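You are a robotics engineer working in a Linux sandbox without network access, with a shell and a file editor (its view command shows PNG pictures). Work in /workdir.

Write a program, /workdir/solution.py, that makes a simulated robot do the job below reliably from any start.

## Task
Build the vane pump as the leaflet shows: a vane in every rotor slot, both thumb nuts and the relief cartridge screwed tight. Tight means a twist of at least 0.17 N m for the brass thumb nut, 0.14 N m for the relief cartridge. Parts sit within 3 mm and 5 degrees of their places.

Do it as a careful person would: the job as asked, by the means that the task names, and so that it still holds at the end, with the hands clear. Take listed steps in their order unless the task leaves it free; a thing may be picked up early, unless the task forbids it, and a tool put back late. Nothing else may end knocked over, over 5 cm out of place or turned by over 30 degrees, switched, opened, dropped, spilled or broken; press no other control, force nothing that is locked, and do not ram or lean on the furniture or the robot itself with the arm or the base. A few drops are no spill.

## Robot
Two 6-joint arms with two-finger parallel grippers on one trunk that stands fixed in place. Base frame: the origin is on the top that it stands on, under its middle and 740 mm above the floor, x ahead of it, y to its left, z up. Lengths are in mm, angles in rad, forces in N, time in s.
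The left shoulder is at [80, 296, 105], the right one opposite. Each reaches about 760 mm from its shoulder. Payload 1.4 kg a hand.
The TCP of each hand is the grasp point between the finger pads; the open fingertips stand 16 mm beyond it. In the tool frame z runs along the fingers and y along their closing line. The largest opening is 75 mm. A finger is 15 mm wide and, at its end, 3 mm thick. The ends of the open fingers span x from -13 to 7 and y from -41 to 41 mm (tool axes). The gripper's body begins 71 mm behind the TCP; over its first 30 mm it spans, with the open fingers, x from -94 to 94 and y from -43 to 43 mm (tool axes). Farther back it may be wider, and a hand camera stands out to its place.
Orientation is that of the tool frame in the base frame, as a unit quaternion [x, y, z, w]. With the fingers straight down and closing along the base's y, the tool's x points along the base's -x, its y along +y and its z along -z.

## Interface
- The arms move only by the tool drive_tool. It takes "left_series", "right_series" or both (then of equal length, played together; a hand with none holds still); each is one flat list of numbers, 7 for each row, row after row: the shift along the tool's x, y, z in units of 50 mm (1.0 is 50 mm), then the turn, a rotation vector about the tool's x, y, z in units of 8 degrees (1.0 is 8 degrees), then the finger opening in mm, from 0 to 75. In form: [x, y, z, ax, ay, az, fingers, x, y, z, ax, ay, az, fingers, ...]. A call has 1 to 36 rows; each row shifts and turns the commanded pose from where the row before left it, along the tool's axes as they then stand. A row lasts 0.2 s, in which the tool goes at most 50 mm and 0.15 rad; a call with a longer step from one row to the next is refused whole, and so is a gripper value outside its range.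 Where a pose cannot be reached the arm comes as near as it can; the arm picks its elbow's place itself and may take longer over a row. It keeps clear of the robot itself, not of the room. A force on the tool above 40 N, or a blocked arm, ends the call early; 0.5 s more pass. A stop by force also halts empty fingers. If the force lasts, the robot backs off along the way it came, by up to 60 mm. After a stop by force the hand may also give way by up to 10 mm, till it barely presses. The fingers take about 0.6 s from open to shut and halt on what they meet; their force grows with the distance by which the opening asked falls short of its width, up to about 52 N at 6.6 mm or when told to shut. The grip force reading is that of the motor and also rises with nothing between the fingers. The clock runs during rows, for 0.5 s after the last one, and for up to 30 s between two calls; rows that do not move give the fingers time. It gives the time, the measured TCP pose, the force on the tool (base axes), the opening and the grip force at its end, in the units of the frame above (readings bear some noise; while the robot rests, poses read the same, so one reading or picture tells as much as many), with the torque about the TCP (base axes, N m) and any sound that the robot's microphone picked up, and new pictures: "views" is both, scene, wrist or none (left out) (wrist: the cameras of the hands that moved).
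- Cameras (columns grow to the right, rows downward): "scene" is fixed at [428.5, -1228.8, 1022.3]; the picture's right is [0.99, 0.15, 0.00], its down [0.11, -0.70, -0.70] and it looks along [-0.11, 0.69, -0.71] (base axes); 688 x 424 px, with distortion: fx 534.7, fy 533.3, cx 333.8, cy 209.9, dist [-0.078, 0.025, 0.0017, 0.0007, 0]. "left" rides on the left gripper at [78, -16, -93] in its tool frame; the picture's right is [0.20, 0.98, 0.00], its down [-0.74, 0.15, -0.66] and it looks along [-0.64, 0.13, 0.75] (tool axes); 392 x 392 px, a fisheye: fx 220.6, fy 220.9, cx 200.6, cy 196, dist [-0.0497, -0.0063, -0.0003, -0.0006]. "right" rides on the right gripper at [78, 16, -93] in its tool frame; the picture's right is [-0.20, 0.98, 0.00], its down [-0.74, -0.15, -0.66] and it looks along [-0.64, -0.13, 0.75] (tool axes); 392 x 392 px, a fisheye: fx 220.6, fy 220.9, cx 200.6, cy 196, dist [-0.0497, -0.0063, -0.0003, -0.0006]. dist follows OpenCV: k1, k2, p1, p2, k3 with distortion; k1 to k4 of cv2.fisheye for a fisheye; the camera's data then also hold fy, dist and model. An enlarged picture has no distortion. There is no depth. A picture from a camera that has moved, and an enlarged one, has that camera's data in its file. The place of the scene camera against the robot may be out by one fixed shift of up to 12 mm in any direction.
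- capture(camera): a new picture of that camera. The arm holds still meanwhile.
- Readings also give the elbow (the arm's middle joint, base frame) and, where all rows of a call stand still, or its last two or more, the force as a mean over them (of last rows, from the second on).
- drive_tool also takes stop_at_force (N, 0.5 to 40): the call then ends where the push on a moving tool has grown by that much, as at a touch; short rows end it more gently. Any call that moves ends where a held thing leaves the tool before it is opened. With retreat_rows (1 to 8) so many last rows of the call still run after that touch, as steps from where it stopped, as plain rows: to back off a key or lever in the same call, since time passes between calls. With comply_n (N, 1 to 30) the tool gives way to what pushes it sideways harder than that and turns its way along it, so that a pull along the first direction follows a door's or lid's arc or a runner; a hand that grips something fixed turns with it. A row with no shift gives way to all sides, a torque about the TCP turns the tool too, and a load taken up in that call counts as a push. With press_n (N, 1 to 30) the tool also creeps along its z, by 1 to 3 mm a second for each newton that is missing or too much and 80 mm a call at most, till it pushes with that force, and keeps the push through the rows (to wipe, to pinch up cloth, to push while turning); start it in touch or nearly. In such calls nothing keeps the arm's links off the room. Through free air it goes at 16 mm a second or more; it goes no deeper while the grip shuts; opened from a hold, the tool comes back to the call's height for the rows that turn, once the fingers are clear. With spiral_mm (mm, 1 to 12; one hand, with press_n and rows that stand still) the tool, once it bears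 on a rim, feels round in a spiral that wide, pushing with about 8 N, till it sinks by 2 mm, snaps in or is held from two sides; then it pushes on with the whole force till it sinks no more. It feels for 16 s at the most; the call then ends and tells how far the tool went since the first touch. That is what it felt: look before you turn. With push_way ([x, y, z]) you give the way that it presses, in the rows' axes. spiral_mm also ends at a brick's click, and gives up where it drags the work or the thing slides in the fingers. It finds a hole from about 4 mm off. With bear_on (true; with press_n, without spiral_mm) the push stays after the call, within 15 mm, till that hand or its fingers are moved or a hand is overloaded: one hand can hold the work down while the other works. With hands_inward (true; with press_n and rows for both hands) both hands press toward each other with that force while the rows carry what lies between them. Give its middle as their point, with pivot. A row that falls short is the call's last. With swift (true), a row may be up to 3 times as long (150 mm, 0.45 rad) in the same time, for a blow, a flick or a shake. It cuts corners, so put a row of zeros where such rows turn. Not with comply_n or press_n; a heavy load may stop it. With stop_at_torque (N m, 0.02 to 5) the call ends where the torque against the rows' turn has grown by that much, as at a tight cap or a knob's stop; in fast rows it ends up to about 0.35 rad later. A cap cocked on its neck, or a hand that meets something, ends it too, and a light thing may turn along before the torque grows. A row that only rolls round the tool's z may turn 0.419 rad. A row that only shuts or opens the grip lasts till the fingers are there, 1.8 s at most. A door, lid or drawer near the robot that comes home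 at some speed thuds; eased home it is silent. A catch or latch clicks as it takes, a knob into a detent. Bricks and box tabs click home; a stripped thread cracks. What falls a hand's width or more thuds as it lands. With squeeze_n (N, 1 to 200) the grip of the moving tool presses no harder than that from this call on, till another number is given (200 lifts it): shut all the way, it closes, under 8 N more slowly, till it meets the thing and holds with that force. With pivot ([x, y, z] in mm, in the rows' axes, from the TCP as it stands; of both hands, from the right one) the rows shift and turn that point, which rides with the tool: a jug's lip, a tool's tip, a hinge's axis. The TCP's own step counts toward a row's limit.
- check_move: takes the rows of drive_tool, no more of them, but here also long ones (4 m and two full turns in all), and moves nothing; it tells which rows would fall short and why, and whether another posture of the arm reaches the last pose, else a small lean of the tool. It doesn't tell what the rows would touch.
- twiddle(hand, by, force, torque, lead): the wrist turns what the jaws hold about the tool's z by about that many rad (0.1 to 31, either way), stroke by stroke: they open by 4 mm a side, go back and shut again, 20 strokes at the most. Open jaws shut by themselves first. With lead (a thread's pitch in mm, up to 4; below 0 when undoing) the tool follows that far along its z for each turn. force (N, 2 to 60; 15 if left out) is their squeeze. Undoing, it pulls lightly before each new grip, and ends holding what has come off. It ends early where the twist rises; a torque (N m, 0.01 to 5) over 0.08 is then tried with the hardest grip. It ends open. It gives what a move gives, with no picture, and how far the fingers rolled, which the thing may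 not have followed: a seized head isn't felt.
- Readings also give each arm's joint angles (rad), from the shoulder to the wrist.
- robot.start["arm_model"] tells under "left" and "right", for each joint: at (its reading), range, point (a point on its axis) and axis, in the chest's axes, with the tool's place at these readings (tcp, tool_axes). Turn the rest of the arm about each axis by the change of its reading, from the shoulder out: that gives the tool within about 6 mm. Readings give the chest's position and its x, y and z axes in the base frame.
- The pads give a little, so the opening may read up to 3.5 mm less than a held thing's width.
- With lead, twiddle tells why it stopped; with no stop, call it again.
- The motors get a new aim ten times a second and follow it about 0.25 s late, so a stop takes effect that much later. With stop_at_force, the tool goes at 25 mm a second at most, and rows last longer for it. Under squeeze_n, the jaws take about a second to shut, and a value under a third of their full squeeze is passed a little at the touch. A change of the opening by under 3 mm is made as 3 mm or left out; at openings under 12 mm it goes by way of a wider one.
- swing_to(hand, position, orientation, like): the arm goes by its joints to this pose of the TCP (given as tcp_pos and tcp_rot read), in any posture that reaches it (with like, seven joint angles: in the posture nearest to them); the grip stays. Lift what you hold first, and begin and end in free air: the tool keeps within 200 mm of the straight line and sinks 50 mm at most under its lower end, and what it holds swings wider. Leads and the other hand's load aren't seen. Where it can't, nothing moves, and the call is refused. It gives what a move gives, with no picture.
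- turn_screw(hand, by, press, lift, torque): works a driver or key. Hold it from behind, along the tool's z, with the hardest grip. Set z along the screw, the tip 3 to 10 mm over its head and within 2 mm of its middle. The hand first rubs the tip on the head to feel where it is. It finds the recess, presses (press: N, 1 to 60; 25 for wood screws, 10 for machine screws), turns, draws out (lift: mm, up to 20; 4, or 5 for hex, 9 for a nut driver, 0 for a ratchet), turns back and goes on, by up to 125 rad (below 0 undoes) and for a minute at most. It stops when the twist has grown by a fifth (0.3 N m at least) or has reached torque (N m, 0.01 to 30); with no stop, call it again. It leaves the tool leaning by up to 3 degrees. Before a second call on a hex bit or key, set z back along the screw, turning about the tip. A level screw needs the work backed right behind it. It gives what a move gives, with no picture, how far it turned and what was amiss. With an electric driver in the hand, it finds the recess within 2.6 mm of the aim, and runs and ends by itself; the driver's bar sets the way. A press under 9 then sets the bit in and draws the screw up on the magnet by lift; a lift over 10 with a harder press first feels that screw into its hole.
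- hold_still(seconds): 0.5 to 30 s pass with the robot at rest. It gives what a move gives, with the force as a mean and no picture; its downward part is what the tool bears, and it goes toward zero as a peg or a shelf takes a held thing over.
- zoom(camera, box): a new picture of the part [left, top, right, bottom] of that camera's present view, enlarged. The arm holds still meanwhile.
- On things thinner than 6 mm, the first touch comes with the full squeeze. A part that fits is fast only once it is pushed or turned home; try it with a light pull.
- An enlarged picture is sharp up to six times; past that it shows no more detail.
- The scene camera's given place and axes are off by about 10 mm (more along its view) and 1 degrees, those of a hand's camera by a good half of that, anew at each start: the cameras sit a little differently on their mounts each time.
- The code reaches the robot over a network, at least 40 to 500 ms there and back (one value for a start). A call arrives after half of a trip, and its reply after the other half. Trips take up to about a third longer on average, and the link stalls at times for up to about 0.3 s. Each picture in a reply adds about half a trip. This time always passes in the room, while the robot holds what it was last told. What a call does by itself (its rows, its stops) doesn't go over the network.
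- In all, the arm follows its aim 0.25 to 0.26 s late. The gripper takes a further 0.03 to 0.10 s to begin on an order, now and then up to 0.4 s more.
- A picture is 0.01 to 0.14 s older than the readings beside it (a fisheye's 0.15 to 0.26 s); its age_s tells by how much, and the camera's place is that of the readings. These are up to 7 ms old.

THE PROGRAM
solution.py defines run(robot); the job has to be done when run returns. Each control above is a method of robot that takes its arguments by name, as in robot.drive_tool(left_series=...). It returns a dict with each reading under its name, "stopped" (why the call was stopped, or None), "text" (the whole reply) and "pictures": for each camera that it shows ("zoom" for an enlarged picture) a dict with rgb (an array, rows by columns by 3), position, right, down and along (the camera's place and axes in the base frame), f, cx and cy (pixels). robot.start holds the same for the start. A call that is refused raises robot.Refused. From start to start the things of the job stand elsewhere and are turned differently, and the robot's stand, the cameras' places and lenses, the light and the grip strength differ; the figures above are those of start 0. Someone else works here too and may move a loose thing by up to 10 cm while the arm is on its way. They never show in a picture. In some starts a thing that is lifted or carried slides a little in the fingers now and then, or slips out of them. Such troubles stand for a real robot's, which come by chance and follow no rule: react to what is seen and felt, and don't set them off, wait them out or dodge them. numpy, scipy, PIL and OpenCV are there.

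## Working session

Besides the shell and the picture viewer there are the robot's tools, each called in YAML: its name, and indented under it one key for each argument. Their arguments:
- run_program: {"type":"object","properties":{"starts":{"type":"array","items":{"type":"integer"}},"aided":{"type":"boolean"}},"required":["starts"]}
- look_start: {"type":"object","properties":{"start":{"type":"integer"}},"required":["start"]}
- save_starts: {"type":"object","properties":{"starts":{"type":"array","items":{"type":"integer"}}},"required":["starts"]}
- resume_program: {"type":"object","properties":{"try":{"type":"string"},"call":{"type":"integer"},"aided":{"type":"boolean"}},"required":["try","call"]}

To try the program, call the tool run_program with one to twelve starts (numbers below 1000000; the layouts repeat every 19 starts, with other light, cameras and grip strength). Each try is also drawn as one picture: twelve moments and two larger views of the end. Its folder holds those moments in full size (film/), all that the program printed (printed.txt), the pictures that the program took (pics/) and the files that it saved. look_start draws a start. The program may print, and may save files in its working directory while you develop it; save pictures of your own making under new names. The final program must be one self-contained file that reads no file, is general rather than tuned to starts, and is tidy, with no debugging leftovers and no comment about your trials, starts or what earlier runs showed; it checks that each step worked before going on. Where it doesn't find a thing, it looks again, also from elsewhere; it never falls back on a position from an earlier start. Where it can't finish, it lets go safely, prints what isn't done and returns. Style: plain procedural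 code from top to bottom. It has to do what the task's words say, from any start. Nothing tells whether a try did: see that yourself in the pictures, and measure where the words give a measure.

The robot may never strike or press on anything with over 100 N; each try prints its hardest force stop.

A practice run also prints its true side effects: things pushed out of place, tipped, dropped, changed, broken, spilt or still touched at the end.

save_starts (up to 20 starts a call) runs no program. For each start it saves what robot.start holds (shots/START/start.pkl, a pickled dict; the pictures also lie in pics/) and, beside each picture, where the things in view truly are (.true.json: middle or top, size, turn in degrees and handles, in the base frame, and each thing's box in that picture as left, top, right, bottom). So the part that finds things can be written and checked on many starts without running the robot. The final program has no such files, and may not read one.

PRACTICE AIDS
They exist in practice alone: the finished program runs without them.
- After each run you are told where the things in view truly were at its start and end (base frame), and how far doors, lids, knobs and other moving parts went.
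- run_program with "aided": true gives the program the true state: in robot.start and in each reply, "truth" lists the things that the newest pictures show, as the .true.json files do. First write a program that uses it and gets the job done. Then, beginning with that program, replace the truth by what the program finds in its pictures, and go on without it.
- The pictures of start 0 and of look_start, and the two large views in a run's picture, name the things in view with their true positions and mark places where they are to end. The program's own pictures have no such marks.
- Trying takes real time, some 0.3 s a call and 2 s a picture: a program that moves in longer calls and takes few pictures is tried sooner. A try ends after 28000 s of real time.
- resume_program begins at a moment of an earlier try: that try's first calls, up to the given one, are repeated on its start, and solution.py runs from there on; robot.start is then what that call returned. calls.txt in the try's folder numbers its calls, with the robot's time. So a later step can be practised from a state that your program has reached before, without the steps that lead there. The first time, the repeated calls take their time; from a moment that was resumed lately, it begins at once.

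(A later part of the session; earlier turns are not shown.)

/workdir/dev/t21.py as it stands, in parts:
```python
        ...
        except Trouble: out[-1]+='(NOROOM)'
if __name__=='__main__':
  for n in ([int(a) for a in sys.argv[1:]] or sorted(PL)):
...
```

```bash
cd /workdir; ls runs/048_start195 runs/048_start195/film; grep -n -i -E "force on the tool|stopped|limit" runs/048_start195/calls.txt | head; head -5 runs/048_start195/calls.txt; ls runs/048_start195/pics | wc -l; ls runs/048_start195/pics | sed -n 1,8p; for r in runs/048_start*; do echo $r $(ls -t $r | head -1) $(stat -c %y $r/pics | cut -c12-19); done
```

```text
runs/048_start195:
calls.txt
film
film.png
pics
printed.txt
solution.py

runs/048_start195/film:
00_0s.png
01_62s.png
02_119s.png
03_193s.png
04_302s.png
05_471s.png
06_654s.png
07_846s.png
08_1048s.png
09_1292s.png
10_1601s.png
11_1906s.png
1 1.5 s drive_tool
2 3.9 s drive_tool
3 5.6 s drive_tool
4 6.0 s zoom
5 8.0 s drive_tool
544
000_left.json
000_left.png
000_right.json
000_right.png
000_scene.json
000_scene.png
005_zoom.json
005_zoom.png
runs/048_start183 film 03:38:10
runs/048_start186 film 03:46:06
runs/048_start187 film 03:49:49
runs/048_start188 film 03:39:30
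runs/048_start189 film 03:44:06
runs/048_start190 film 03:42:25
runs/048_start191 film 03:47:47
runs/048_start192 film 03:46:23
runs/048_start193 film 03:38:00
runs/048_start194 film 03:41:45
runs/048_start195 film 03:42:07
runs/048_start197 film 03:43:47
```

View /workdir/runs/048_start195/film.png

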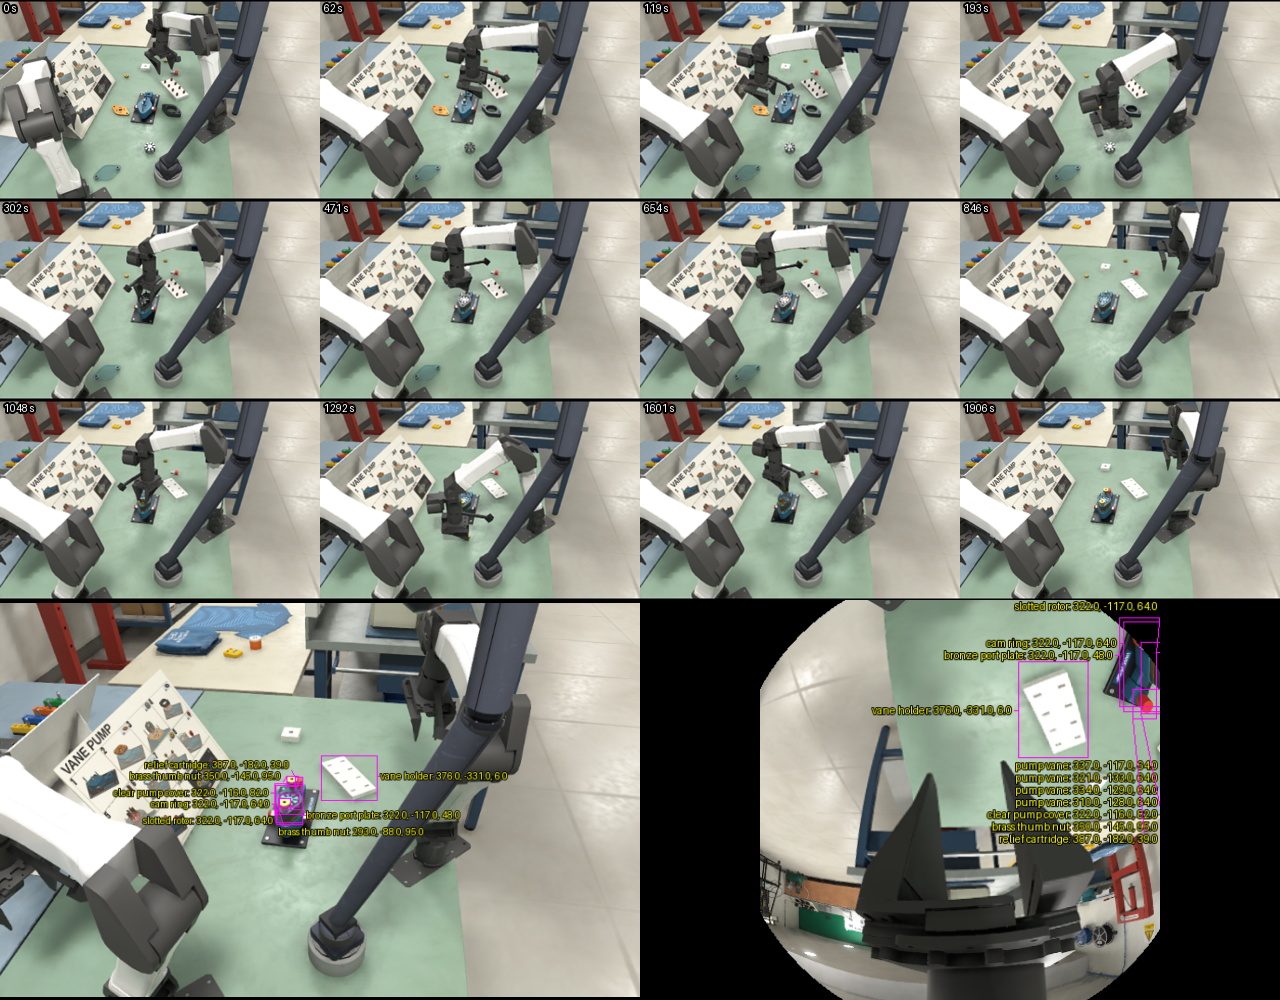

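```bash
cd /workdir; awk '{printf "%s:%s:%s ", $1,$2,substr($4,1,2)} END{print ""}' runs/048_start195/calls.txt | grep -o -E "([0-9]+:[0-9.]+:[a-z]+ ){10}([0-9]+:[0-9.]+:sw [0-9]+:[0-9.]+:ho ){3}([0-9]+:[0-9.]+:[a-z]+ ){8}"; cat runs/048_start195/pics/005_zoom.json | head -c 900; echo; cat dev/t60.py; cat src/j_screw.py
```

```text
202:321.6:sw 203:322.9:ho 204:327.7:dr 205:328.0:zo 206:330.1:dr 207:331.6:dr 208:332.0:zo 209:333.9:dr 210:335.1:dr 211:336.2:dr 212:337.1:sw 213:338.4:ho 214:339.4:sw 215:340.7:ho 216:341.7:sw 217:343.0:ho 218:344.1:dr 219:346.1:dr 220:348.2:sw 221:349.5:ho 222:351.3:dr 223:351.6:zo 224:353.6:dr 225:355.2:dr 
{"position": [131.7, 270.0, 269.4], "right": [-0.0028, 0.9981, -0.0609], "down": [0.5113, 0.0537, 0.8577], "along": [0.8595, -0.0287, -0.5104], "f": 668.9, "cx": 196.0, "cy": 164.0, "age_s": 0.192}
exec(open('/workdir/dev/dv.py').read())
import os
out=[]
for d in sorted(glob.glob('runs/0[34]*_start*')):
    run=os.path.basename(d)
    if not os.path.exists(d+'/keep.pkl') or int(run[:3])<33: continue
    prev=None
    with open(d+'/keep.pkl','rb') as f:
        while True:
            try: k=pickle.load(f)
            except Exception: break
            if k['tag']=='seated vane':
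                out.append((run,prev,k))
            prev=k
pickle.dump(out,open('dev/seated.pkl','wb'));print(len(out))


# ---------------------------------------------------------------- screwing
# The hand stands upright over the thing and turns it in strokes; its yaw falls as it tightens.

def hand_at(thing, yaw, sink=0.):
    G = grasps_of(thing.kind, (0,))[0].G if thing.in_hand is None else inv(thing.in_hand)
    return shift(*thing.T[:3, 3] - sink * UP) @ rot_z(yaw) @ G


def joints_at(arm, thing, yaw, sink=0.):
    """The joint angles for hand_at. The hand leans a little where the wrist would meet its stop."""
    T = hand_at(thing, yaw, sink)
    spare = slack(arm, joints_for(arm, T) * [1, 1, 1, 1, 1, 0])
    return joints_for(arm, leant(arm, T, np.clip(0.03 - 0.7 * spare, 0, 0.08)))


def stroke_yaws(arm, thing):
    """The yaws of the longest stroke for which the open hand has room."""
    room = room_for(arm, opening_for(thing.kind.width, 7), [thing], 0)
    best, run = [], []
    for yaw in np.arange(4 * PI, 0, -0.12):
        q = joints_at(arm, thing, yaw)
        run = run + [yaw] if slack(arm, q) > 0.03 and gaps(arm, q, room).min() > 2 else []
        best = max(best, run, key=len)
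    if len(best) < 10:
        raise Trouble('the hand has no room to turn the ' + thing.kind.name)
    return np.array(best)


def turn_through(arm, thing, yaws, sink=0., **options):
    return follow(arm, [joints_at(arm, thing, yaw, sink) for yaw in yaws], **options)


def yaws_passed(arm, thing, yaws):
    now = yaw_of(hand_pose(arm) @ inv(hand_at(thing, 0)))
    return int(abs(wrap(yaws - now)).argmin())


def run_down(arm, thing, yaws):
    """Makes a stroke. Tells whether the thing came to bear."""
    near = (inv(thing.holder.T @ thing.seat) @ thing.T)[2, 3] < 2.8
    try:
        turn_through(arm, thing, yaws, 1.5, **{'stop_at_torque': 0.1} if near else {})
    except Trouble:
        note('stroke stopped', world.reply['stopped'], world.reply[arm.name + '_ft_torque'])
        return True
    note('stroke', near, (inv(thing.holder.T @ thing.seat) @ thing.T)[2, 3], world.reply[arm.name + '_ft_torque'], world.reply[arm.name + '_contact_force'])
    return world.reply[arm.name + '_ft_torque'][2] > 0.2


def open_round(arm, thing):
    send(arm, [arm.read + arm.bias])
    set_grip(arm, opening_for(thing.kind.width, 7))
    anchor(arm)


def turn_back(arm, thing, yaws, first):
    """Turns the open hand to the yaw number first, and centres it on the thing."""
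    now = yaws_passed(arm, thing, yaws)
    turn_through(arm, thing, [*yaws[first:now][::-1], *yaws[now:first], yaws[first], yaws[first]])
    sight_or_lose(arm, thing, 4)
    settle(arm, joints_at(arm, thing, yaws[first]), (0, 0, 14), (1.5, 1.3, 0.035, 0.2), 4)


def close_on(arm, thing, squeeze):
    send(arm, [arm.aim], 0, squeeze_n=squeeze)
    if abs(arm.width - thing.kind.width + 1) > 3:
        raise Trouble('the fingers did not close on the ' + thing.kind.name)


def twist_felt(arm, thing, yaw):
    return turn_through(arm, thing, [yaw] * 2)[arm.name + '_ft_torque'][2]


def tighten(arm, thing, yaw):
    """Turns on by small steps with the hardest grip. Returns the twist that was reached, less the joint's friction."""
    friction = min(np.mean([twist_felt(arm, thing, yaw - step) for step in (0.04, 0.07, 0.1)]), 0.1)
    close_on(arm, thing, 200)
    felt, most = [], 0
    for step in np.arange(0.13, 0.9, 0.035):
        felt.append(twist_felt(arm, thing, yaw - step) - friction)
        most = max(most, sum(felt[-3:]) / 3)
        if most > 2 * thing.kind.tight:
            break
    note('tighten', friction, np.array(felt))
    return most


def screw_home(arm, thing, yaws):
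    """With the open hand round the thing, runs it down and tightens it."""
    rolls = [abs(joints_at(arm, thing, yaw)[5] - 0.4) for yaw in yaws[:-8]]
    easy, bears = int(np.argmin(rolls)), False
    for _ in range(int(60 / np.ptp(yaws)) + 4):
        turn_back(arm, thing, yaws, easy if bears else 0)
        if bears:
            tight, bears = tighten(arm, thing, yaws[easy]) > 1.4 * thing.kind.tight, False
        else:
            close_on(arm, thing, 30)
            tight, bears = False, run_down(arm, thing, yaws[1:])
        open_round(arm, thing)
        if tight:
            return
    raise Trouble('the %s does not get tight' % thing.kind.name)


def screw_tight(thing):
    """Screws a thing that stands on its thread down to its seat."""
    arm = world.main
    make_way(arm)
    thing.T = thing.holder.T @ thing.seat
    yaws = stroke_yaws(arm, thing)
    travel(arm, raised(arm, joints_at(arm, thing, yaws[0]), 35), opening_for(thing.kind.width, 7))
    height_on_seat(thing)
    line(arm, tool_pose(arm, joints_at(arm, thing, yaws[0])), 6)
    screw_home(arm, thing, yaws)
    lift(arm, 30)
    if height_on_seat(thing) > 2.5:
        raise Trouble('the %s has not gone all the way down' % thing.kind.name)


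def start_nut(S):
    """Sets a nut on its stud and turns it till a pull shows that the thread has caught."""
    arm, pump = world.main, world.pump
    nut = nearest_loose(NUT)
    fetch(nut, pump, [S @ rot_z(a) for a in NUT.turns])
    for _ in range(4):
        nut.T = pump.T @ shift(0, 0, NUT.drop) @ S
        yaws = stroke_yaws(arm, nut)
        start = S @ rot_z(yaws[0] - yaw_of(pump.T))
        carry_over(arm, pump.T @ start, NUT.entry + 12)
        seat = offer(arm, pump, start, NUT.entry)
        nut.T = shift(0, 0, height_over(arm, seat)) @ seat
        turn_through(arm, nut, yaws[1:], 1.5)
        before = height_over(arm, seat)
        dip(arm, -7)
        note('pulled', before, height_over(arm, seat))
        if height_over(arm, seat) < before + 2.5 and holds(arm):
            return leave_on_seat()
        lift(arm, 10)
    raise Trouble('the thread of the thumb nut does not catch')


def fit_nut(x):
    S = shift(x, 0, COVER_TOP)
    if not fitted_at(NUT, S):
        start_nut(S)
    screw_tight(fitted_at(NUT, S))


def fit_cartridge():
    if not fitted(CARTRIDGE):
        seats = [shift(PORT_X, 0, PORT_FOOT) @ rot_z(k * PI / 8) for k in range(16)]
        fit_part(nearest_loose(CARTRIDGE), world.pump, seats)
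    screw_tight(fitted(CARTRIDGE)[0])
```

```bash
cd /workdir; sed -n 200,232p runs/048_start195/calls.txt | tr '\n' ';'; ls runs/048_start195/pics | grep png | awk -F_ '$1>=198 && $1<=232' | tr '\n' ' '; python - <<'E'
import cv2,glob,numpy as np,os
fs=[f for f in sorted(glob.glob('runs/048_start195/pics/*_zoom.png')) if 200<=int(os.path.basename(f).split('_')[0])<=232]
ims=[cv2.resize(cv2.imread(f),(440,440)) for f in fs[:6]]
for i,f in zip(ims,fs): cv2.putText(i,os.path.basename(f),(5,20),0,0.6,(0,255,255),2)
while len(ims)%3: ims.append(ims[0]*0)
cv2.imwrite('v/a.png',np.vstack([np.hstack(ims[k:k+3]) for k in range(0,len(ims),3)]))
E
grep -n "^def seen_in_slot" -B2 -A40 src/*.py | cut -d- -f3- | head -90; grep -n "^def look(" -A32 src/*.py | cut -d- -f3-
```

```text
200 318.2 s zoom;201 319.0 s zoom;202 321.6 s swing_to;203 322.9 s hold_still;204 327.7 s drive_tool;205 328.0 s zoom;206 330.1 s drive_tool;207 331.6 s drive_tool;208 332.0 s zoom;209 333.9 s drive_tool;210 335.1 s drive_tool;211 336.2 s drive_tool;212 337.1 s swing_to;213 338.4 s hold_still;214 339.4 s swing_to;215 340.7 s hold_still;216 341.7 s swing_to;217 343.0 s hold_still;218 344.1 s drive_tool;219 346.1 s drive_tool;220 348.2 s swing_to;221 349.5 s hold_still;222 351.3 s drive_tool;223 351.6 s zoom;224 353.6 s drive_tool;225 355.2 s drive_tool;226 355.4 s zoom;227 357.2 s drive_tool;228 358.4 s drive_tool;229 360.0 s drive_tool;230 361.8 s drive_tool;231 362.0 s zoom;232 366.3 s drive_tool;201_zoom.png 202_zoom.png 205_zoom.png 206_zoom.png 213_zoom.png 214_zoom.png 225_zoom.png 226_zoom.png 229_zoom.png 232_zoom.png 

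src/f_look.py:237:def seen_in_slot(view, T):
    """The pose, at T or just beside it, at which a vane's brick red top shows best. None if it doesn't show."""
    redness, y = max((top_colour(view, T @ shift(0, y)) @ BRICK_RED, y) for y in (-1.3, 0, 1.3))
    note('red', redness, y)
    return T @ shift(0, y) if redness > 13 else None


def sight_thing(arm, thing, radius=10., turn=0.1, view=None):
    """Measures a thing that stands level on the table or in its holder. Tells whether it is there."""
    if thing in vanes_in(thing.holder):
        view = look(arm, points_of(thing, 38))
        return sight_thing(arm, thing.holder, radius, turn / 2, view) and shows_in_pocket(view, thing.T)
    kind, T = thing.kind, levelled(thing.T, thing.T[2, 3] if thing.seen_by is arm or thing.rest is None else thing.rest)
    view = view or look(arm, points_of(thing, radius))
    shape = joined(kind.shape, *[placed(vane.seat, VANE.shape) for vane in vanes_in(thing)])
    screens = screens_for(arm, thing)
    grain = max(0.3, 1.5 * norm(view.T[:3, 3] - T[:3, 3]) / view.f)
    steps = int(min(turn, kind.period / 2) * kind.radius / (2 * grain))
    turns = np.arange(-steps, steps + 1) * 2 * grain / kind.radius
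    starts = [U @ spin for _, U in search(view, shape, T, radius, turns, grain, screens, 2) for spin in kind.spins]
    spread = (3, 3, 2.5, 0.1 if kind.rolls else 0.012, 0.012, 0.1)
    found = best_fit([(view, shape, screens)], starts, spread, (7, 5, 3, 2, 1.3, 0.9, 0.7))
    note(kind.name, arm, view, found, thing.T)
    if found.score < min(0.22, 0.035 * radius):  # between the fingers, a thing lies in the hand's shadow
        return False
    if kind.rolls:
        own = found.T @ kind.turned
        found.T = own @ rot_z(np.arctan(own[2, 1] / own[2, 0])) @ inv(kind.turned)
    found.T = found.T @ rot_z(kind.period * round(wrap(yaw_of(T) - yaw_of(found.T)) / kind.period))
    if thing.rest is not None:
        learn(arm, found, lambda belief, T: levelled(T, thing.rest), (2, 4) if kind.rolls else (2, 3, 4))
    seen_at(arm, thing, found.T, max(0., (norm((view.T - T)[:3, 3]) - 220) / 35))
    for twin in things_of(kind):
        if twin is not thing and twin.holder is None and norm((twin.T - thing.T)[:3, 3]) < kind.radius + twin.doubt:
            world.things.remove(twin)
    return True


def lose(thing):
    """Forgets a thing and what it holds, so that it is looked for again."""
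    world.things = [other for other in world.things if thing not in (other, other.holder)]
src/f_look.py:41:def look(arm, points, hand=None):
    """A picture of the points by the hand's camera; hand is the tool's pose in the points' frame."""
    return enlarge(arm.name, arm.lens, (hand_pose(arm) if hand is None else hand) @ arm.mount, points)


def box_points(T, size):
    return moved(T, np.array(list(product((-0.5, 0.5), repeat=3))) * size)


def calibrate_mount(arm):
    """Finds where the hand's camera truly sits from the outlines of the fingers at two openings."""
    sights = []
    for opening in (25, 75):
        send(arm, [arm.aim] * 3, grip=opening)
        fingers = fingers_shape(arm.width)
        for y in (0,) if opening < 50 else (-42, 42):
            view = look(arm, box_points(shift(0, y, -5), (10, 55, 60)), np.eye(4))
            sights.append((view, fingers, ()))
    spread = (8, 5, 8, 0.006, 0.006, 0.006)
    along = arm.mount[:3, 2]
    fits = [fit(sights, shift(*(depth * along)), spread, (30, 20, 14, 10, 7, 5, 3, 2, 1.3, 0.9), np.eye(4))
            for depth in (0, 10, -10)]
    best = max(fits, key=lambda f: f.score)
    if best.score > 0.4:
        arm.mount = inv(best.T) @ arm.mount


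# ---------------------------------------------------------------- learning the arms' errors
# world.belief holds the pump's x, y and yaw, then nine errors for each arm. Each sight of the pump,
# or of a thing that stands level on the table, corrects it.

USUAL_ERRORS = [0, -0.015, 0.005, 0, 0, 0, 0.001, 0, 0.005]
ERROR_SPREAD = [0.01, 0.018, 0.025, 0.055, 0.028, 0.048, 0.001, 0.004, 0.004]
```

View /workdir/v/a.png

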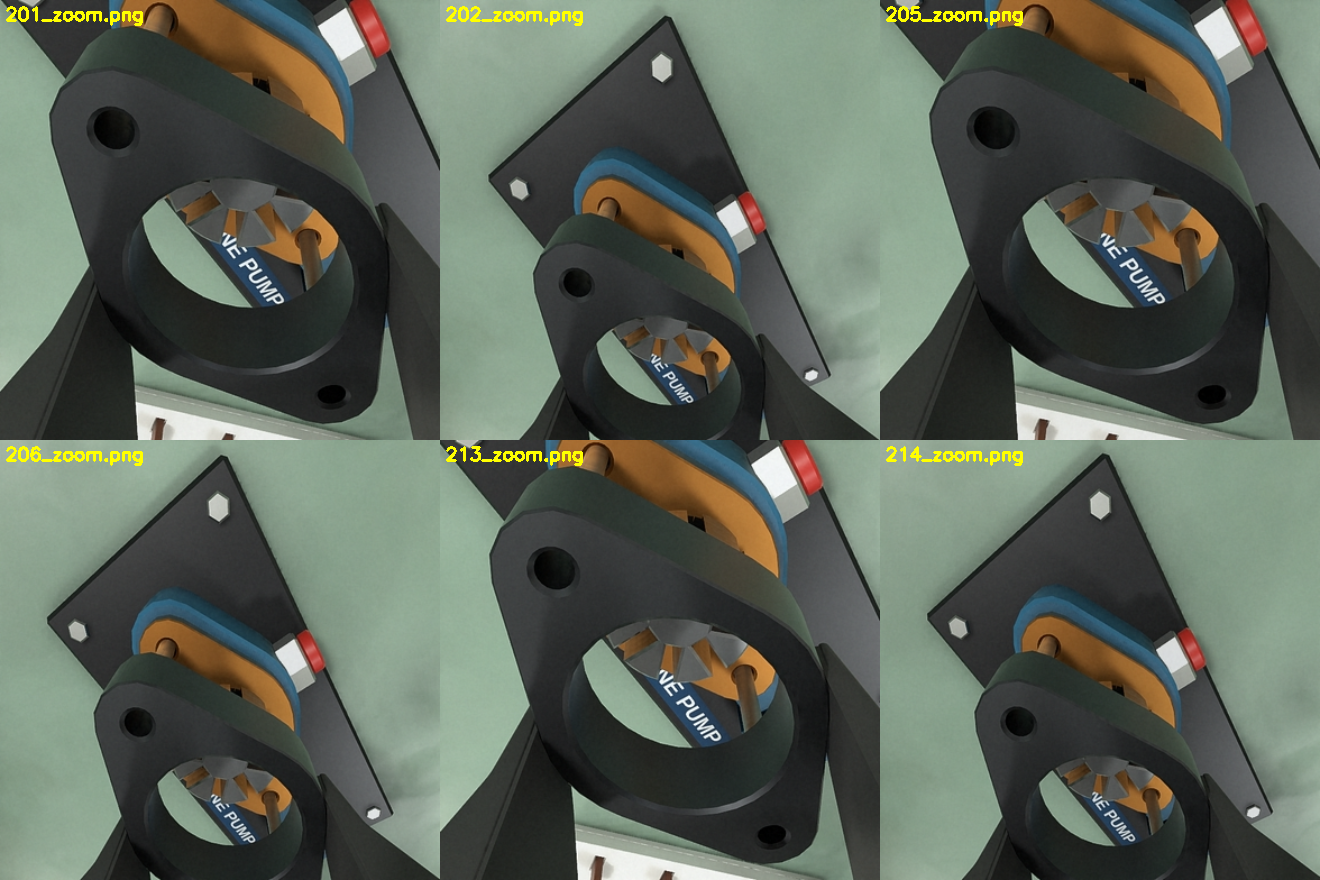

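```bash
cd /workdir; cat > dev/pc.py <<'E'
import cv2,glob,numpy as np,os,sys
def pics(run):
    calls=[l.split() for l in open(f'/workdir/runs/{run}/calls.txt')]
    z=[(int(c[0]),float(c[1])) for c in calls if c[3]=='zoom']
    fs=sorted(glob.glob(f'/workdir/runs/{run}/pics/*_zoom.png'),key=lambda f:int(os.path.basename(f).split('_')[0]))
    assert len(z)==len(fs),(len(z),len(fs))
    return [(n,t,f) for (n,t),f in zip(z,fs)]
def sheet(items,out='/workdir/v/a.png',size=420,cols=3):
    ims=[]
    for label,f in items:
        i=cv2.imread(f);s=size/max(i.shape[:2]);i=cv2.resize(i,None,fx=s,fy=s,interpolation=cv2.INTER_AREA)
        c=np.zeros((size,size,3),np.uint8);c[:i.shape[0],:i.shape[1]]=i[:size,:size]
        cv2.putText(c,label,(5,20),0,0.55,(0,255,255),2);ims.append(c)
    while len(ims)%cols: ims.append(ims[0]*0)
    cv2.imwrite(out,np.vstack([np.hstack(ims[k:k+cols]) for k in range(0,len(ims),cols)]))
if __name__=='__main__':
    run,a,b=sys.argv[1],int(sys.argv[2]),int(sys.argv[3])
    sheet([(f'{n} {t}s',f) for n,t,f in pics(run) if a<=n<=b][:12])
E
python dev/pc.py 048_start195 200 232
```

```text
(no output)
```

View /workdir/v/a.png

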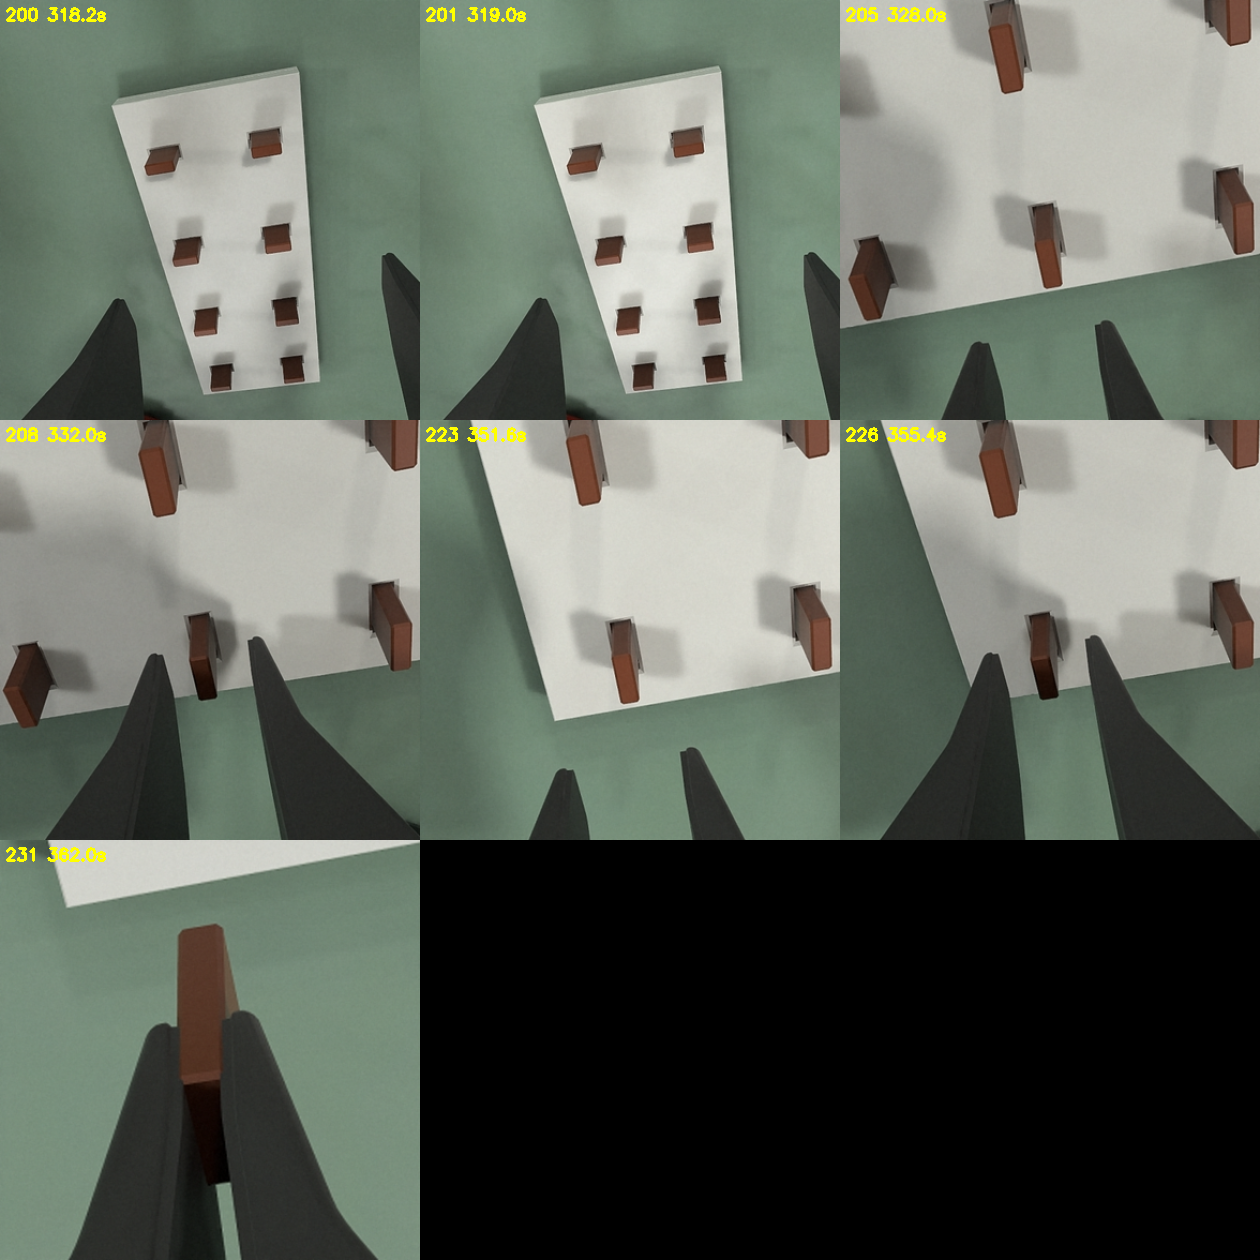

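```bash
cd /workdir; sed -n 1,40p src/f_look.py; sed -n 1,181p src/c_vision.py
```

```text
# ---------------------------------------------------------------- taking pictures

def lens_pixels(lens, rays):
    """Where rays (x / z, y / z) fall in a camera's own, distorted picture."""
    K = np.array([[lens['f'], 0, lens['cx']], [0, lens['fy'], lens['cy']], [0, 0, 1]])
    rays = np.array(rays, float).reshape(1, -1, 2)
    if lens['model'] == 'fisheye':
        return cv2.fisheye.distortPoints(rays, K, np.array(lens['dist'], float))[0]
    points = np.c_[rays[0], np.ones(rays.shape[1])]
    return cv2.projectPoints(points, np.zeros(3), np.zeros(3), K, np.array(lens['dist'], float))[0][:, 0]


def lens_rays(lens, pixels):
    K = np.array([[lens['f'], 0, lens['cx']], [0, lens['fy'], lens['cy']], [0, 0, 1]])
    undistort = cv2.fisheye.undistortPoints if lens['model'] == 'fisheye' else cv2.undistortPoints
    return undistort(np.array(pixels, float).reshape(1, -1, 2), K, np.array(lens['dist'], float)).reshape(-1, 2)


def enlarge(name, lens, camera, points):
    """An enlarged picture of just that part of a camera's view in which the points lie."""
    d = moved(inv(camera), points)
    rays = (d[:, :2] / np.maximum(d[:, 2:], 1)).clip(-1.9, 1.9)
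    middle, half = (rays.min(0) + rays.max(0)) / 2, np.maximum(np.ptp(rays, axis=0) / 2, 0.05)
    if lens['model'] == 'fisheye':
        half = half.max()
    wanted = np.r_[middle - half, middle + half]
    last = np.array(lens['rgb'].shape[1::-1]) - 1.
    box = lens_pixels(lens, wanted).ravel()
    for _ in range(40):
        box = np.r_[box[:2].clip(0, last - 20), box[2:].clip(20, last)]
        got = lens_rays(lens, box[[[0, 1], [2, 1], [2, 3], [0, 3]]])
        box = box + 0.6 * lens['f'] * (np.arctan(wanted) - np.arctan(np.r_[got.min(0), got.max(0)]))
    low = box[:2].clip(0, last - 20)
    box = np.r_[low, box[2:].clip(low + 20, last)]
    reply = world.robot.zoom(camera=name, box=[float(x) for x in box])
    return make_view(reply['pictures']['zoom'], camera)




# ---------------------------------------------------------------- fitting shapes to pictures
# A view is an enlarged picture (which has no distortion) with the pose of its camera.

def make_view(picture, camera):
    rgb = np.asarray(picture['rgb'])[..., :3]
    return Record(rgb=rgb, T=camera, f=picture['f'], centre=np.array([picture['cx'], picture['cy']]), edges=None)


def slopes(rgb):
    """How steeply the colour changes at each pixel, and in which direction."""
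    smooth = cv2.GaussianBlur(np.asarray(rgb, np.float32), (0, 0), 0.7)
    gx, gy = (cv2.Scharr(smooth, cv2.CV_32F, dx, 1 - dx, scale=1 / 32) for dx in (1, 0))
    xx, xy, yy = (gx * gx).sum(2), (gx * gy).sum(2), (gy * gy).sum(2)
    return np.sqrt(np.hypot(xx - yy, 2 * xy)), 0.5 * np.arctan2(2 * xy, xx - yy)


def project(view, points):
    d = (points - view.T[:3, 3]) @ view.T[:3, :3]
    return view.centre + view.f * d[..., :2] / np.maximum(d[..., 2:], 1e-3)


def in_picture(view, uv, margin=2):
    return ((uv > margin) & (uv < np.array(view.rgb.shape[1::-1]) - 1 - margin)).all(-1)


def sample(image, uv):
    """The image's values at a list or a grid of places."""
    uv = np.asarray(uv, np.float32)
    if uv.ndim == 2:
        grid = np.resize(uv, (len(uv) // 1000 + 1, 1000, 2))
        return sample(image, grid).reshape(-1, *image.shape[2:])[:len(uv)]
    return cv2.remap(image, uv[..., 0], uv[..., 1], cv2.INTER_LINEAR, borderMode=cv2.BORDER_REPLICATE)


def seen_edges(eye, shape, T, screens=()):
    """The rows of the shape's edge table that show to the eye when the shape is at T."""
    back = inv(T)
    e = shape.edges
    to_eye = unit(moved(back, eye) - e[:, :3])
    a, b = (to_eye * e[:, 6:9]).sum(1), (to_eye * e[:, 9:12]).sum(1)
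    e = e[(a * b < 0) | ((e[:, 12] > 0) & (a > 0.08) & (b > 0.08))]
    e = e[~hidden(moved(back, eye), e[:, :3] + 3 * e[:, 13:] * unit(moved(back, eye) - e[:, :3]), shape.solids)]
    return e[~hidden(eye, moved(T, e[:, :3]), [s for screen in screens for s in screen.solids])]


def picture_edges(view):
    """The edge points of the picture, with their normals and how clear each is (0 to 1)."""
    if view.edges is None:
        size, angle = slopes(view.rgb)
        grain = max(2., 3 * np.percentile(size[::3, ::3], 35))
        j, i = np.nonzero((size > grain) & (size > 0.3 * cv2.dilate(size, np.ones((5, 5)))))
        uv, normals = np.c_[i, j].astype(float), np.c_[np.cos(angle[j, i]), np.sin(angle[j, i])]
        left, right = (sample(size, (uv + s * normals)) for s in (-1, 1))
        mid = size[j, i]
        peak = (mid > left) & (mid >= right) & in_picture(view, uv)
        uv += normals * (0.5 * (left - right) / np.minimum(left + right - 2 * mid, -1e-6))[:, None]
        clear = (mid[peak] - 0.8 * grain) / (mid[peak] + 0.8 * grain)
        view.edges = Record(uv=uv[peak], normals=normals[peak], clear=clear, tree=cKDTree(uv[peak]))
    return view.edges


def pair_edges(view, rows, T, reach):
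    """Pairs the edge rows of a shape at T with the picture's edge points within reach pixels."""
    points = moved(T, rows[:, :3])
    uv = project(view, points)
    along = project(view, points + rows[:, 3:6] @ T[:3, :3].T) - uv
    half = norm(along, axis=1)
    across = unit(along[:, ::-1] * [1, -1])
    edges = picture_edges(view)
    lists = edges.tree.query_ball_point(uv, np.hypot(half, reach))
    i = np.repeat(np.arange(len(uv)), [len(near) for near in lists])
    j = np.concatenate([[], *lists]).astype(int)
    d = edges.uv[j] - uv[i]
    agree = (edges.normals[j] * across[i]).sum(1) ** 2
    keep = (abs((d * along[i]).sum(1)) <= half[i] ** 2) & (agree > 0.8)
    i, j, d, agree = i[keep], j[keep], d[keep], agree[keep]
    to_camera = inv(view.T) @ T
    c = moved(to_camera, rows[:, :3])
    pull = np.c_[across, -(across * c[:, :2]).sum(1) / c[:, 2]] * view.f / c[:, 2:] @ to_camera[:3, :3]
    return Record(J=np.c_[pull, np.cross(rows[:, :3], pull)], length=2 * half, row=i, point=j,
                  offset=(d * across[i]).sum(1), clear=edges.clear[j] * np.minimum(1, 8 * (agree - 0.8)))


def pair_weights(pairs, moves, width):
    """How much each pair counts once the rows have moved across themselves by so many pixels."""
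    near = np.exp(-0.5 * ((pairs.offset - moves[pairs.row]) / width) ** 2)
    weights = pairs.clear * near / (np.bincount(pairs.point, near)[pairs.point] + 0.15)
    claimed = np.bincount(pairs.row, weights, len(moves))
    return weights / np.maximum(claimed / (pairs.length + 0.5), 1)[pairs.row]


def fit(sights, T, spread, widths=(5, 3, 2, 1.3, 0.9, 0.7), anchor=None):
    """Moves a thing from T till its edges lie on those of the pictures.

    A sight is a view, the thing's shape in it, and the shapes that may hide it there.
    spread is how far (mm and rad, in the shape's axes) it may plausibly be from the anchor, or
    from T. The result holds the pose and its covariance, the length in pixels of the edges that
    should show, and the share of them that was found.
    """
    anchor = T if anchor is None else anchor
    prior = np.diag(1 / np.asarray(spread, float) ** 2)
    result = Record(T=T, score=0., length=0., cov=inv(prior))
    for width in widths:
        paired = []
        for view, shape, screens in sights:
            rows = seen_edges(view.T[:3, 3], shape, T, screens)
            rows = rows[in_picture(view, project(view, moved(T, rows[:, :3])))]
            if len(rows):
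                paired.append(pair_edges(view, rows, T, 3 * width + 1))
        if not paired:
            return result
        length = sum(pairs.length.sum() for pairs in paired)
        noise = width ** 2 * max(5., length / 150)
        away, step = twist(inv(anchor) @ T), np.zeros(6)
        for _ in range(6):
            info, push = prior, -prior @ away
            for pairs in paired:
                weights = pair_weights(pairs, pairs.J @ step, width) / noise
                info = info + (pairs.J.T * np.bincount(pairs.row, weights, len(pairs.J))) @ pairs.J
                push = push + pairs.J.T @ np.bincount(pairs.row, weights * pairs.offset, len(pairs.J))
            step = np.linalg.solve(info, push)
        T = T @ pose(step[:3], step[3:])
        found = sum(pair_weights(pairs, pairs.J @ step, 0.6).sum() for pairs in paired)
        result = Record(T=T, score=found / length, length=length, cov=inv(info))
    return result


def top_view(view, centre, half, z, grain):
    """The picture as seen from above on the level z, and which of its pixels are real."""
    ticks = np.arange(-int(half / grain), int(half / grain) + 1) * grain
    x, y = np.meshgrid(centre[0] + ticks, centre[1] + ticks)
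    uv = project(view, np.dstack([x, y, np.full_like(x, z)]))
    shrink = grain * view.f / norm(view.T[:3, 3] - [*centre[:2], z])
    rgb = cv2.GaussianBlur(view.rgb, (0, 0), 0.35 * shrink) if shrink > 1.5 else view.rgb
    return sample(rgb, uv.clip(-9, 2000)), in_picture(view, uv)


def direction_maps(rgb, real):
    """For each of 12 directions, how clearly an edge of that direction runs near each pixel."""
    size, angle = slopes(rgb)
    ridge = size > 0.75 * cv2.dilate(size, np.ones((3, 3)))
    clear = np.maximum(size - 1.5, 0) * ridge * real
    clear = clear / (clear + 6)
    maps = []
    for k in range(12):
        m = (clear * np.cos(angle - k * PI / 12) ** 12).astype(np.float32)
        m = cv2.GaussianBlur(cv2.dilate(m, np.ones((2, 2)), anchor=(k % 2, k % 2)), (0, 0), 0.9)
        maps.append(m - 0.5 * cv2.blur(m, (15, 15)))
    return maps


def search(view, shape, T, radius, turns, grain, screens=(), keep=3):
    """The best poses for the shape within radius of T, level with it and turned by one of turns."""
    eye = view.T[:3, 3]
    corners = moved(T, corners_of(shape))
    z = corners[:, 2].mean()
    layouts = []
    for turn in turns:
        U = pose(T[:3, 3], (0, 0, turn)) @ shift(*-T[:3, 3]) @ T
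        rows = seen_edges(eye, shape, U, screens)
        rows = rows[::len(rows) // 250 + 1]
        ends = [moved(U, rows[:, :3] + s * rows[:, 3:6]) - eye for s in (0, 0.1)]
        a, b = (eye[:2] + e[:, :2] * (z - eye[2]) / np.minimum(e[:, 2:], -1) for e in ends)
        directions = np.round(np.arctan2((a - b)[:, 0], (b - a)[:, 1]) / (PI / 12)).astype(int) % 12
        layouts.append((U, np.round((a - T[:2, 3]) / grain).astype(int).clip(-300, 300), directions))
    r = int(radius / grain) + 1
    n = r + max(abs(cells).max(initial=0) for _, cells, _ in layouts) + 1
    maps = direction_maps(*top_view(view, T[:2, 3], (n + 0.5) * grain, z, grain))
    scores = np.zeros((len(layouts), 2 * r + 1, 2 * r + 1), np.float32)
    for score, (_, cells, directions) in zip(scores, layouts):
        for (i, j), k in zip(cells + n - r, directions):
            score += maps[k][j:j + 2 * r + 1, i:i + 2 * r + 1]
        score /= max(len(cells), 1)
    best = []
    for _ in range(keep):
        k, j, i = np.unravel_index(scores.argmax(), scores.shape)
        best.append((scores[k, j, i], shift((i - r) * grain, (j - r) * grain) @ layouts[k][0]))
        scores[max(k - 2, 0):k + 3, max(j - 4, 0):j + 5, max(i - 4, 0):i + 5] = -1
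    return best
```

```bash
cd /workdir; cat src/b_shapes.py | sed -n 60,191p; cat dev/dv.py | head -40
```

```text
    return joined(capped(lambda i: lozenge(-i), 0, 24, 0.5), stud_holes(24),
                  hole(bore * [26.5, 23.1], bore * [25.5, 22.1], 24, 1))


def cover_shape():
    sleeves = [mark(circle(r / np.cos(PI / 12), 12, x, phase=PI / 12), 12.05)
               for r in (5, 6) for x in (-STUD_X, STUD_X)]
    return joined(prism(lozenge(0), 0, 12), *sleeves)


def rotor_shape():
    def land(inset):
        half, r = 2.29 + inset, 21 - inset
        a = np.linspace(-1, 1, 4) * (PI / 8 - np.arcsin(half / r))
        return np.r_[[[half / sin(PI / 8), 0]], r * np.c_[np.cos(a), np.sin(a)]]

    hub = capped(lambda i: circle((9 - i) / cos(PI / 8), 8, phase=PI / 8), 0, 24, 0.82, 1.5)
    shape = joined(hub, *[placed(rot_z((k + 0.5) * PI / 4), capped(land, 0, 24, 0.82, 1.5)) for k in range(8)])
    shape.edges = shape.edges[shape.edges[:, 2] > 0.5]
    return shape


def vane_shape():
    return bevelled(lambda i: np.r_[rectangle(11 - 2 * i, 3), rectangle(10, 4 - 2 * i)], 0, 24, 0.5, 1.5)


def holder_shape():
    pockets = [hole(rectangle(6.4, 13.6, x, y), rectangle(4.8, 12, x, y), 12, 0.8, 1.5) for x, y in POCKETS]
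    return joined(prism(rectangle(160, 70), 0, 12, 4), *pockets)


def block_shape():
    return joined(prism(rectangle(50, 50), 0, 18, 3), mark(circle(7.5), 18))


def nut_shape():
    return joined(knurled(12.5, 11.84, 24, 2.94, 13, 0.34), bevelled(lambda i: circle(8.72 - i), 0, 2.9, 0.43),
                  hole(circle(3.79, 16), circle(3.35, 16), 13.05, 0.44), placed(rot_x(PI), mark(circle(4.1, 16), 0.05)))


def cartridge_shape():
    return joined(bevelled(lambda i: circle(6 - i), 0, 19, 1.23), band(5.95, 5.52), band(5.95, 6.53),
                  unmarked(prism(circle(10), 16, 24)), knurled(13, 12.27, 20, 23.94, 41.94, 0.5))


def leaflet_shape():
    """The frame is in the middle of the sheet's lower edge, with x to the reader's right."""
    prints = [mark(rectangle(137, 68, 100.5, 46), 0.05, step=10), mark(rectangle(400, 88, 0, 227), 0.05, step=14)]
    sheet = joined(prism(rectangle(420, 302, 0, 151), -2, 0, 10), *prints)
    return joined(placed(rot_x(60.8 * DEG), sheet), prism(rectangle(420, 200, 0, 101), 0, 2, 10))


# Cuts through a finger: z, x of the front, y of the pad, y of the outer face, x of the back.
FINGER = np.array([(16, 5.3, 0, 2.2, -5.7), (14.44, 5.1, 0, 3.12, -7.5), (1.85, 5.05, 0.05, 5.37, -18.8),
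                   (-11.47, 5.3, 0.84, 7.6, -30.9), (-40, 5.5, 2.25, 19.36, -53.8), (-64, 5.5, 3, 25, -75)])


def fingers_shape(opening):
    """Both fingers in the tool frame; only their outlines count as edges."""
    bits = []
    for side, k in product((-1, 1), range(len(FINGER) - 1)):
        bit = solid(*[((np.array([[front, pad], [front, outer], [back, pad + 1], [back, pad]]) + [0, opening / 2])
                       * [1, side], z) for z, front, pad, outer, back in FINGER[k:k + 2]], step=1.5)
        e = bit.edges
        e[:, 12] = 0
        bit.edges = e[((abs(e[:, 5]) > 1e-3) | (e[:, 2] > 15)) & (e[:, 2] > -40)]
        bits.append(bit)
    return joined(*bits)


TILTS = np.array([0, 10, -10, 20, -20, 28, -28, 35, -35, 40, -40, 44, -44]) * DEG


def kind_of(name, shape, period=2 * PI, **more):
    """A kind of thing. It looks the same after a turn by period; blocks are the corners of its bulk."""
    usual = dict(name=name, shape=shape, period=period, blocks=[corners_of(shape)], rest=0., spins=[np.eye(4)],
                 radius=norm(corners_of(shape)[:, :2], axis=1).max(), upright=None, turned=np.eye(4), rolls=False,
                 makeshift=(), tilts=TILTS, tolerance=(0.6, 1.8, 0.02, 0.014), drop=0., proud=3., tight=0.)
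    return Record(**{**usual, **more})


def lying(kind, angle, middle, **more):
    """The same kind of thing, tipped by angle about its y at the height middle."""
    turned = rot_y(angle) @ shift(0, 0, -middle)
    shape, rolls = placed(turned, kind.shape), angle < PI
    usual = {name: vars(kind)[name] for name in ('weight', 'width', 'tolerance', 'entry', 'drop')}
    return kind_of(kind.name, shape, 2 * PI if rolls else kind.period, upright=kind, turned=turned, rolls=rolls,
                   rest=-shape.edges[:, 2].min(), spins=[turned @ spin @ inv(turned) for spin in kind.spins],
                   turns=(0, PI), **{**usual, **more})


PUMP = kind_of('pump body', pump_shape())
PUMP.blocks = [corners for _, corners in PUMP.shape.solids if corners[:, 2].max() > 11 or np.ptp(corners[:, 0]) > 50]
LEAFLET = kind_of('leaflet', leaflet_shape())
HOLDER = kind_of('vane holder', holder_shape(), PI)
HOLDER.blocks = [corners_of(joined(HOLDER.shape, prism(rectangle(124, 51), 12, 28)))]
BLOCK = kind_of('cartridge holder', block_shape(), PI / 2)

# A part weighs weight (N). It is gripped with the fingertips at the height tip of its frame, closing
# along its y turned by one of turns, where it is width wide; makeshift are further grips (pose in its
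# frame, width) that only serve to move it on the bench. spins are turns that shift its teeth. It begins
# to go on at the height entry over its seat, lined up within tolerance (sideways, in height, in tilt and
# in turn). It is let go at the height drop, and then stands no more than proud over its seat. If it has
# a thread, it is tight at the twist tight (N m).
FLANKS = np.array([0, 11.25, -11.25, 22.5, -22.5, 180, 191.25, 168.75, 202.5, 157.5]) * DEG
OFF_MIDDLE = [(rot_z(turn * DEG) @ shift(x), 60) for x in (-14, 14) for turn in (0, 28, -28, 180, 208, 152)]
ASKEW = ([(rot_z(turn * DEG), 31) for turn in (22, -22, 202, 158)]
         + [(shift(-12) @ rot_z(turn * DEG), 44) for turn in (75, 90, 105, -75, -90, -105)])
PLATE = kind_of('port plate', plate_shape(), PI, weight=2.4, tip=2., turns=FLANKS, width=60, makeshift=OFF_MIDDLE,
                entry=STUD_TOP - BODY_TOP)
ROTOR = kind_of('rotor', rotor_shape(), PI / 4, weight=1.8, tip=8., turns=(np.arange(8) + 0.5) * PI / 4, width=42,
                entry=SHAFT_TOP - PLATE_TOP)
RING = kind_of('cam ring', ring_shape(), PI, weight=3.7, tip=7., turns=FLANKS, width=60, makeshift=OFF_MIDDLE,
               entry=STUD_TOP - PLATE_TOP)
VANE = kind_of('vane', vane_shape(), PI, weight=0., tip=15., turns=(0, PI), width=4, entry=24., drop=14., proud=5.,
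               makeshift=[(rot_z(a), 11) for a in (-PI / 2, PI / 2)], tilts=TILTS[:7],
               tolerance=(0.55, 1.8, 0.02, 0.03))
COVER = kind_of('cover', cover_shape(), PI, weight=0.6, tip=3., turns=FLANKS, width=60, makeshift=OFF_MIDDLE,
                entry=STUD_TOP - RING_TOP)
NUT = kind_of('thumb nut', nut_shape(), PI / 12, weight=0.4, tip=3.5, turns=np.arange(12) * PI / 6, width=25,
              spins=[rot_z(a * DEG) for a in (0, 5, -5)], entry=STUD_TOP - COVER_TOP, drop=7., proud=10.,
              tight=0.17, tilts=(0,), tolerance=(0.6, 1.8, 0.02, 0.1))
CARTRIDGE = kind_of('relief cartridge', cartridge_shape(), PI / 10, weight=0.8, tip=28., turns=np.arange(10) * PI / 5,
                    width=26, spins=[rot_z(a * DEG) for a in (0, 6, -6)], entry=PORT_TOP - PORT_FOOT, drop=6.,
                    proud=8.5, tight=0.14, tolerance=(0.7, 1.8, 0.02, 0.1))
LYING_CARTRIDGE = lying(CARTRIDGE, PI / 2, 33, tip=-7., makeshift=ASKEW)

# A thing that has fallen may lie in further ways. From those in UPSET it can't be fitted.
UPSET = [lying(NUT, PI / 2, 6.5, tip=-7., drop=0., makeshift=[(rot_z(a), 13) for a in (-PI / 2, PI / 2)]),
         lying(NUT, PI, 13, tip=1.5, drop=0., makeshift=[(rot_z(a), 25) for a in NUT.turns]),
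         lying(CARTRIDGE, PI, 42, tip=3., drop=0., makeshift=[(rot_z(a), 26) for a in CARTRIDGE.turns])]
FALLEN = UPSET + [lying(CARTRIDGE, 73.3 * DEG, 33, tip=-7., makeshift=ASKEW)]
# development helpers: loads the source modules into one namespace
import sys,glob,pickle,time
sys.path.insert(0,'/workdir')
for _f in sorted(glob.glob('/workdir/src/*.py')): exec(compile(open(_f).read(),_f,'exec'),globals())
from mont import mont
from scipy.spatial.transform import Rotation as Rot
import types;_m=types.ModuleType('recmod');_m.Record=Record;Record.__module__='recmod';sys.modules['recmod']=_m
np.set_printoptions(precision=2,suppress=True,linewidth=200)
def cam0(c):
    T=np.eye(4);T[:3,:3]=Rot.from_matrix(np.c_[c['right'],c['down'],c['along']]).as_matrix();T[:3,3]=c['position'];return T
def rd(r,h):
    T=np.eye(4);T[:3,:3]=Rot.from_quat(r[h+'_tcp_rot']).as_matrix();T[:3,3]=r[h+'_tcp_pos'];return T
def V(s): return make_view(s['pic'],cam0(s['pic']))
def draw(view,items,screens=(),up=2,crop=None):
    im=cv2.resize(view.rgb,None,fx=up,fy=up,interpolation=cv2.INTER_CUBIC)
    for k,(shape,T) in enumerate(items):
        rows=seen_edges(view.T[:3,3],shape,T,screens)
        for u in project(view,moved(T,rows[:,:3])):
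            u=(u+0.5)*up-0.5
            if 0<=u[0]<im.shape[1]-1 and 0<=u[1]<im.shape[0]-1:
                im[int(u[1]):int(u[1])+2,int(u[0]):int(u[0])+2]=[(255,0,255),(255,255,0),(0,255,255)][k%3]
    return im
def rect(view,T,half,z,grain):
    v=Record(rgb=view.rgb,T=inv(T)@view.T,f=view.f,centre=view.centre)
    return top_view(v,np.zeros(2),half,z,grain)[0]
def load(n): return pickle.load(open(f'/workdir/runs/{n}/data.pkl','rb'))
def truthT(t):
    return pose([t['centre'][0],t['centre'][1],t['foot_top_z'][0]],(0,0,t['yaw']*DEG))

def fitdims(build,P,free,obs,spread=(5,5,8,.1,.1,.1),widths=(3,2,1.5,1.2,1,.8,.7,.7,.6,.6),sig=1.0,verbose=True):
    """obs: list of Record(views,T,screens,[arg],[spread],[anchor]); build(P,arg)->shape"""
    P=dict(P);P0=dict(P);n=len(free)
    for w in widths:
        cache={}
        def shapes(arg):
            if arg not in cache:
                s=build(P,arg);ds=[]
                for k in free:
                    Q=dict(P);Q[k]+=1e-3;e=build(Q,arg).edges
                    ds.append((cKDTree(np.c_[e[:,:3],abs(unit(e[:,3:6]))]),e))
```

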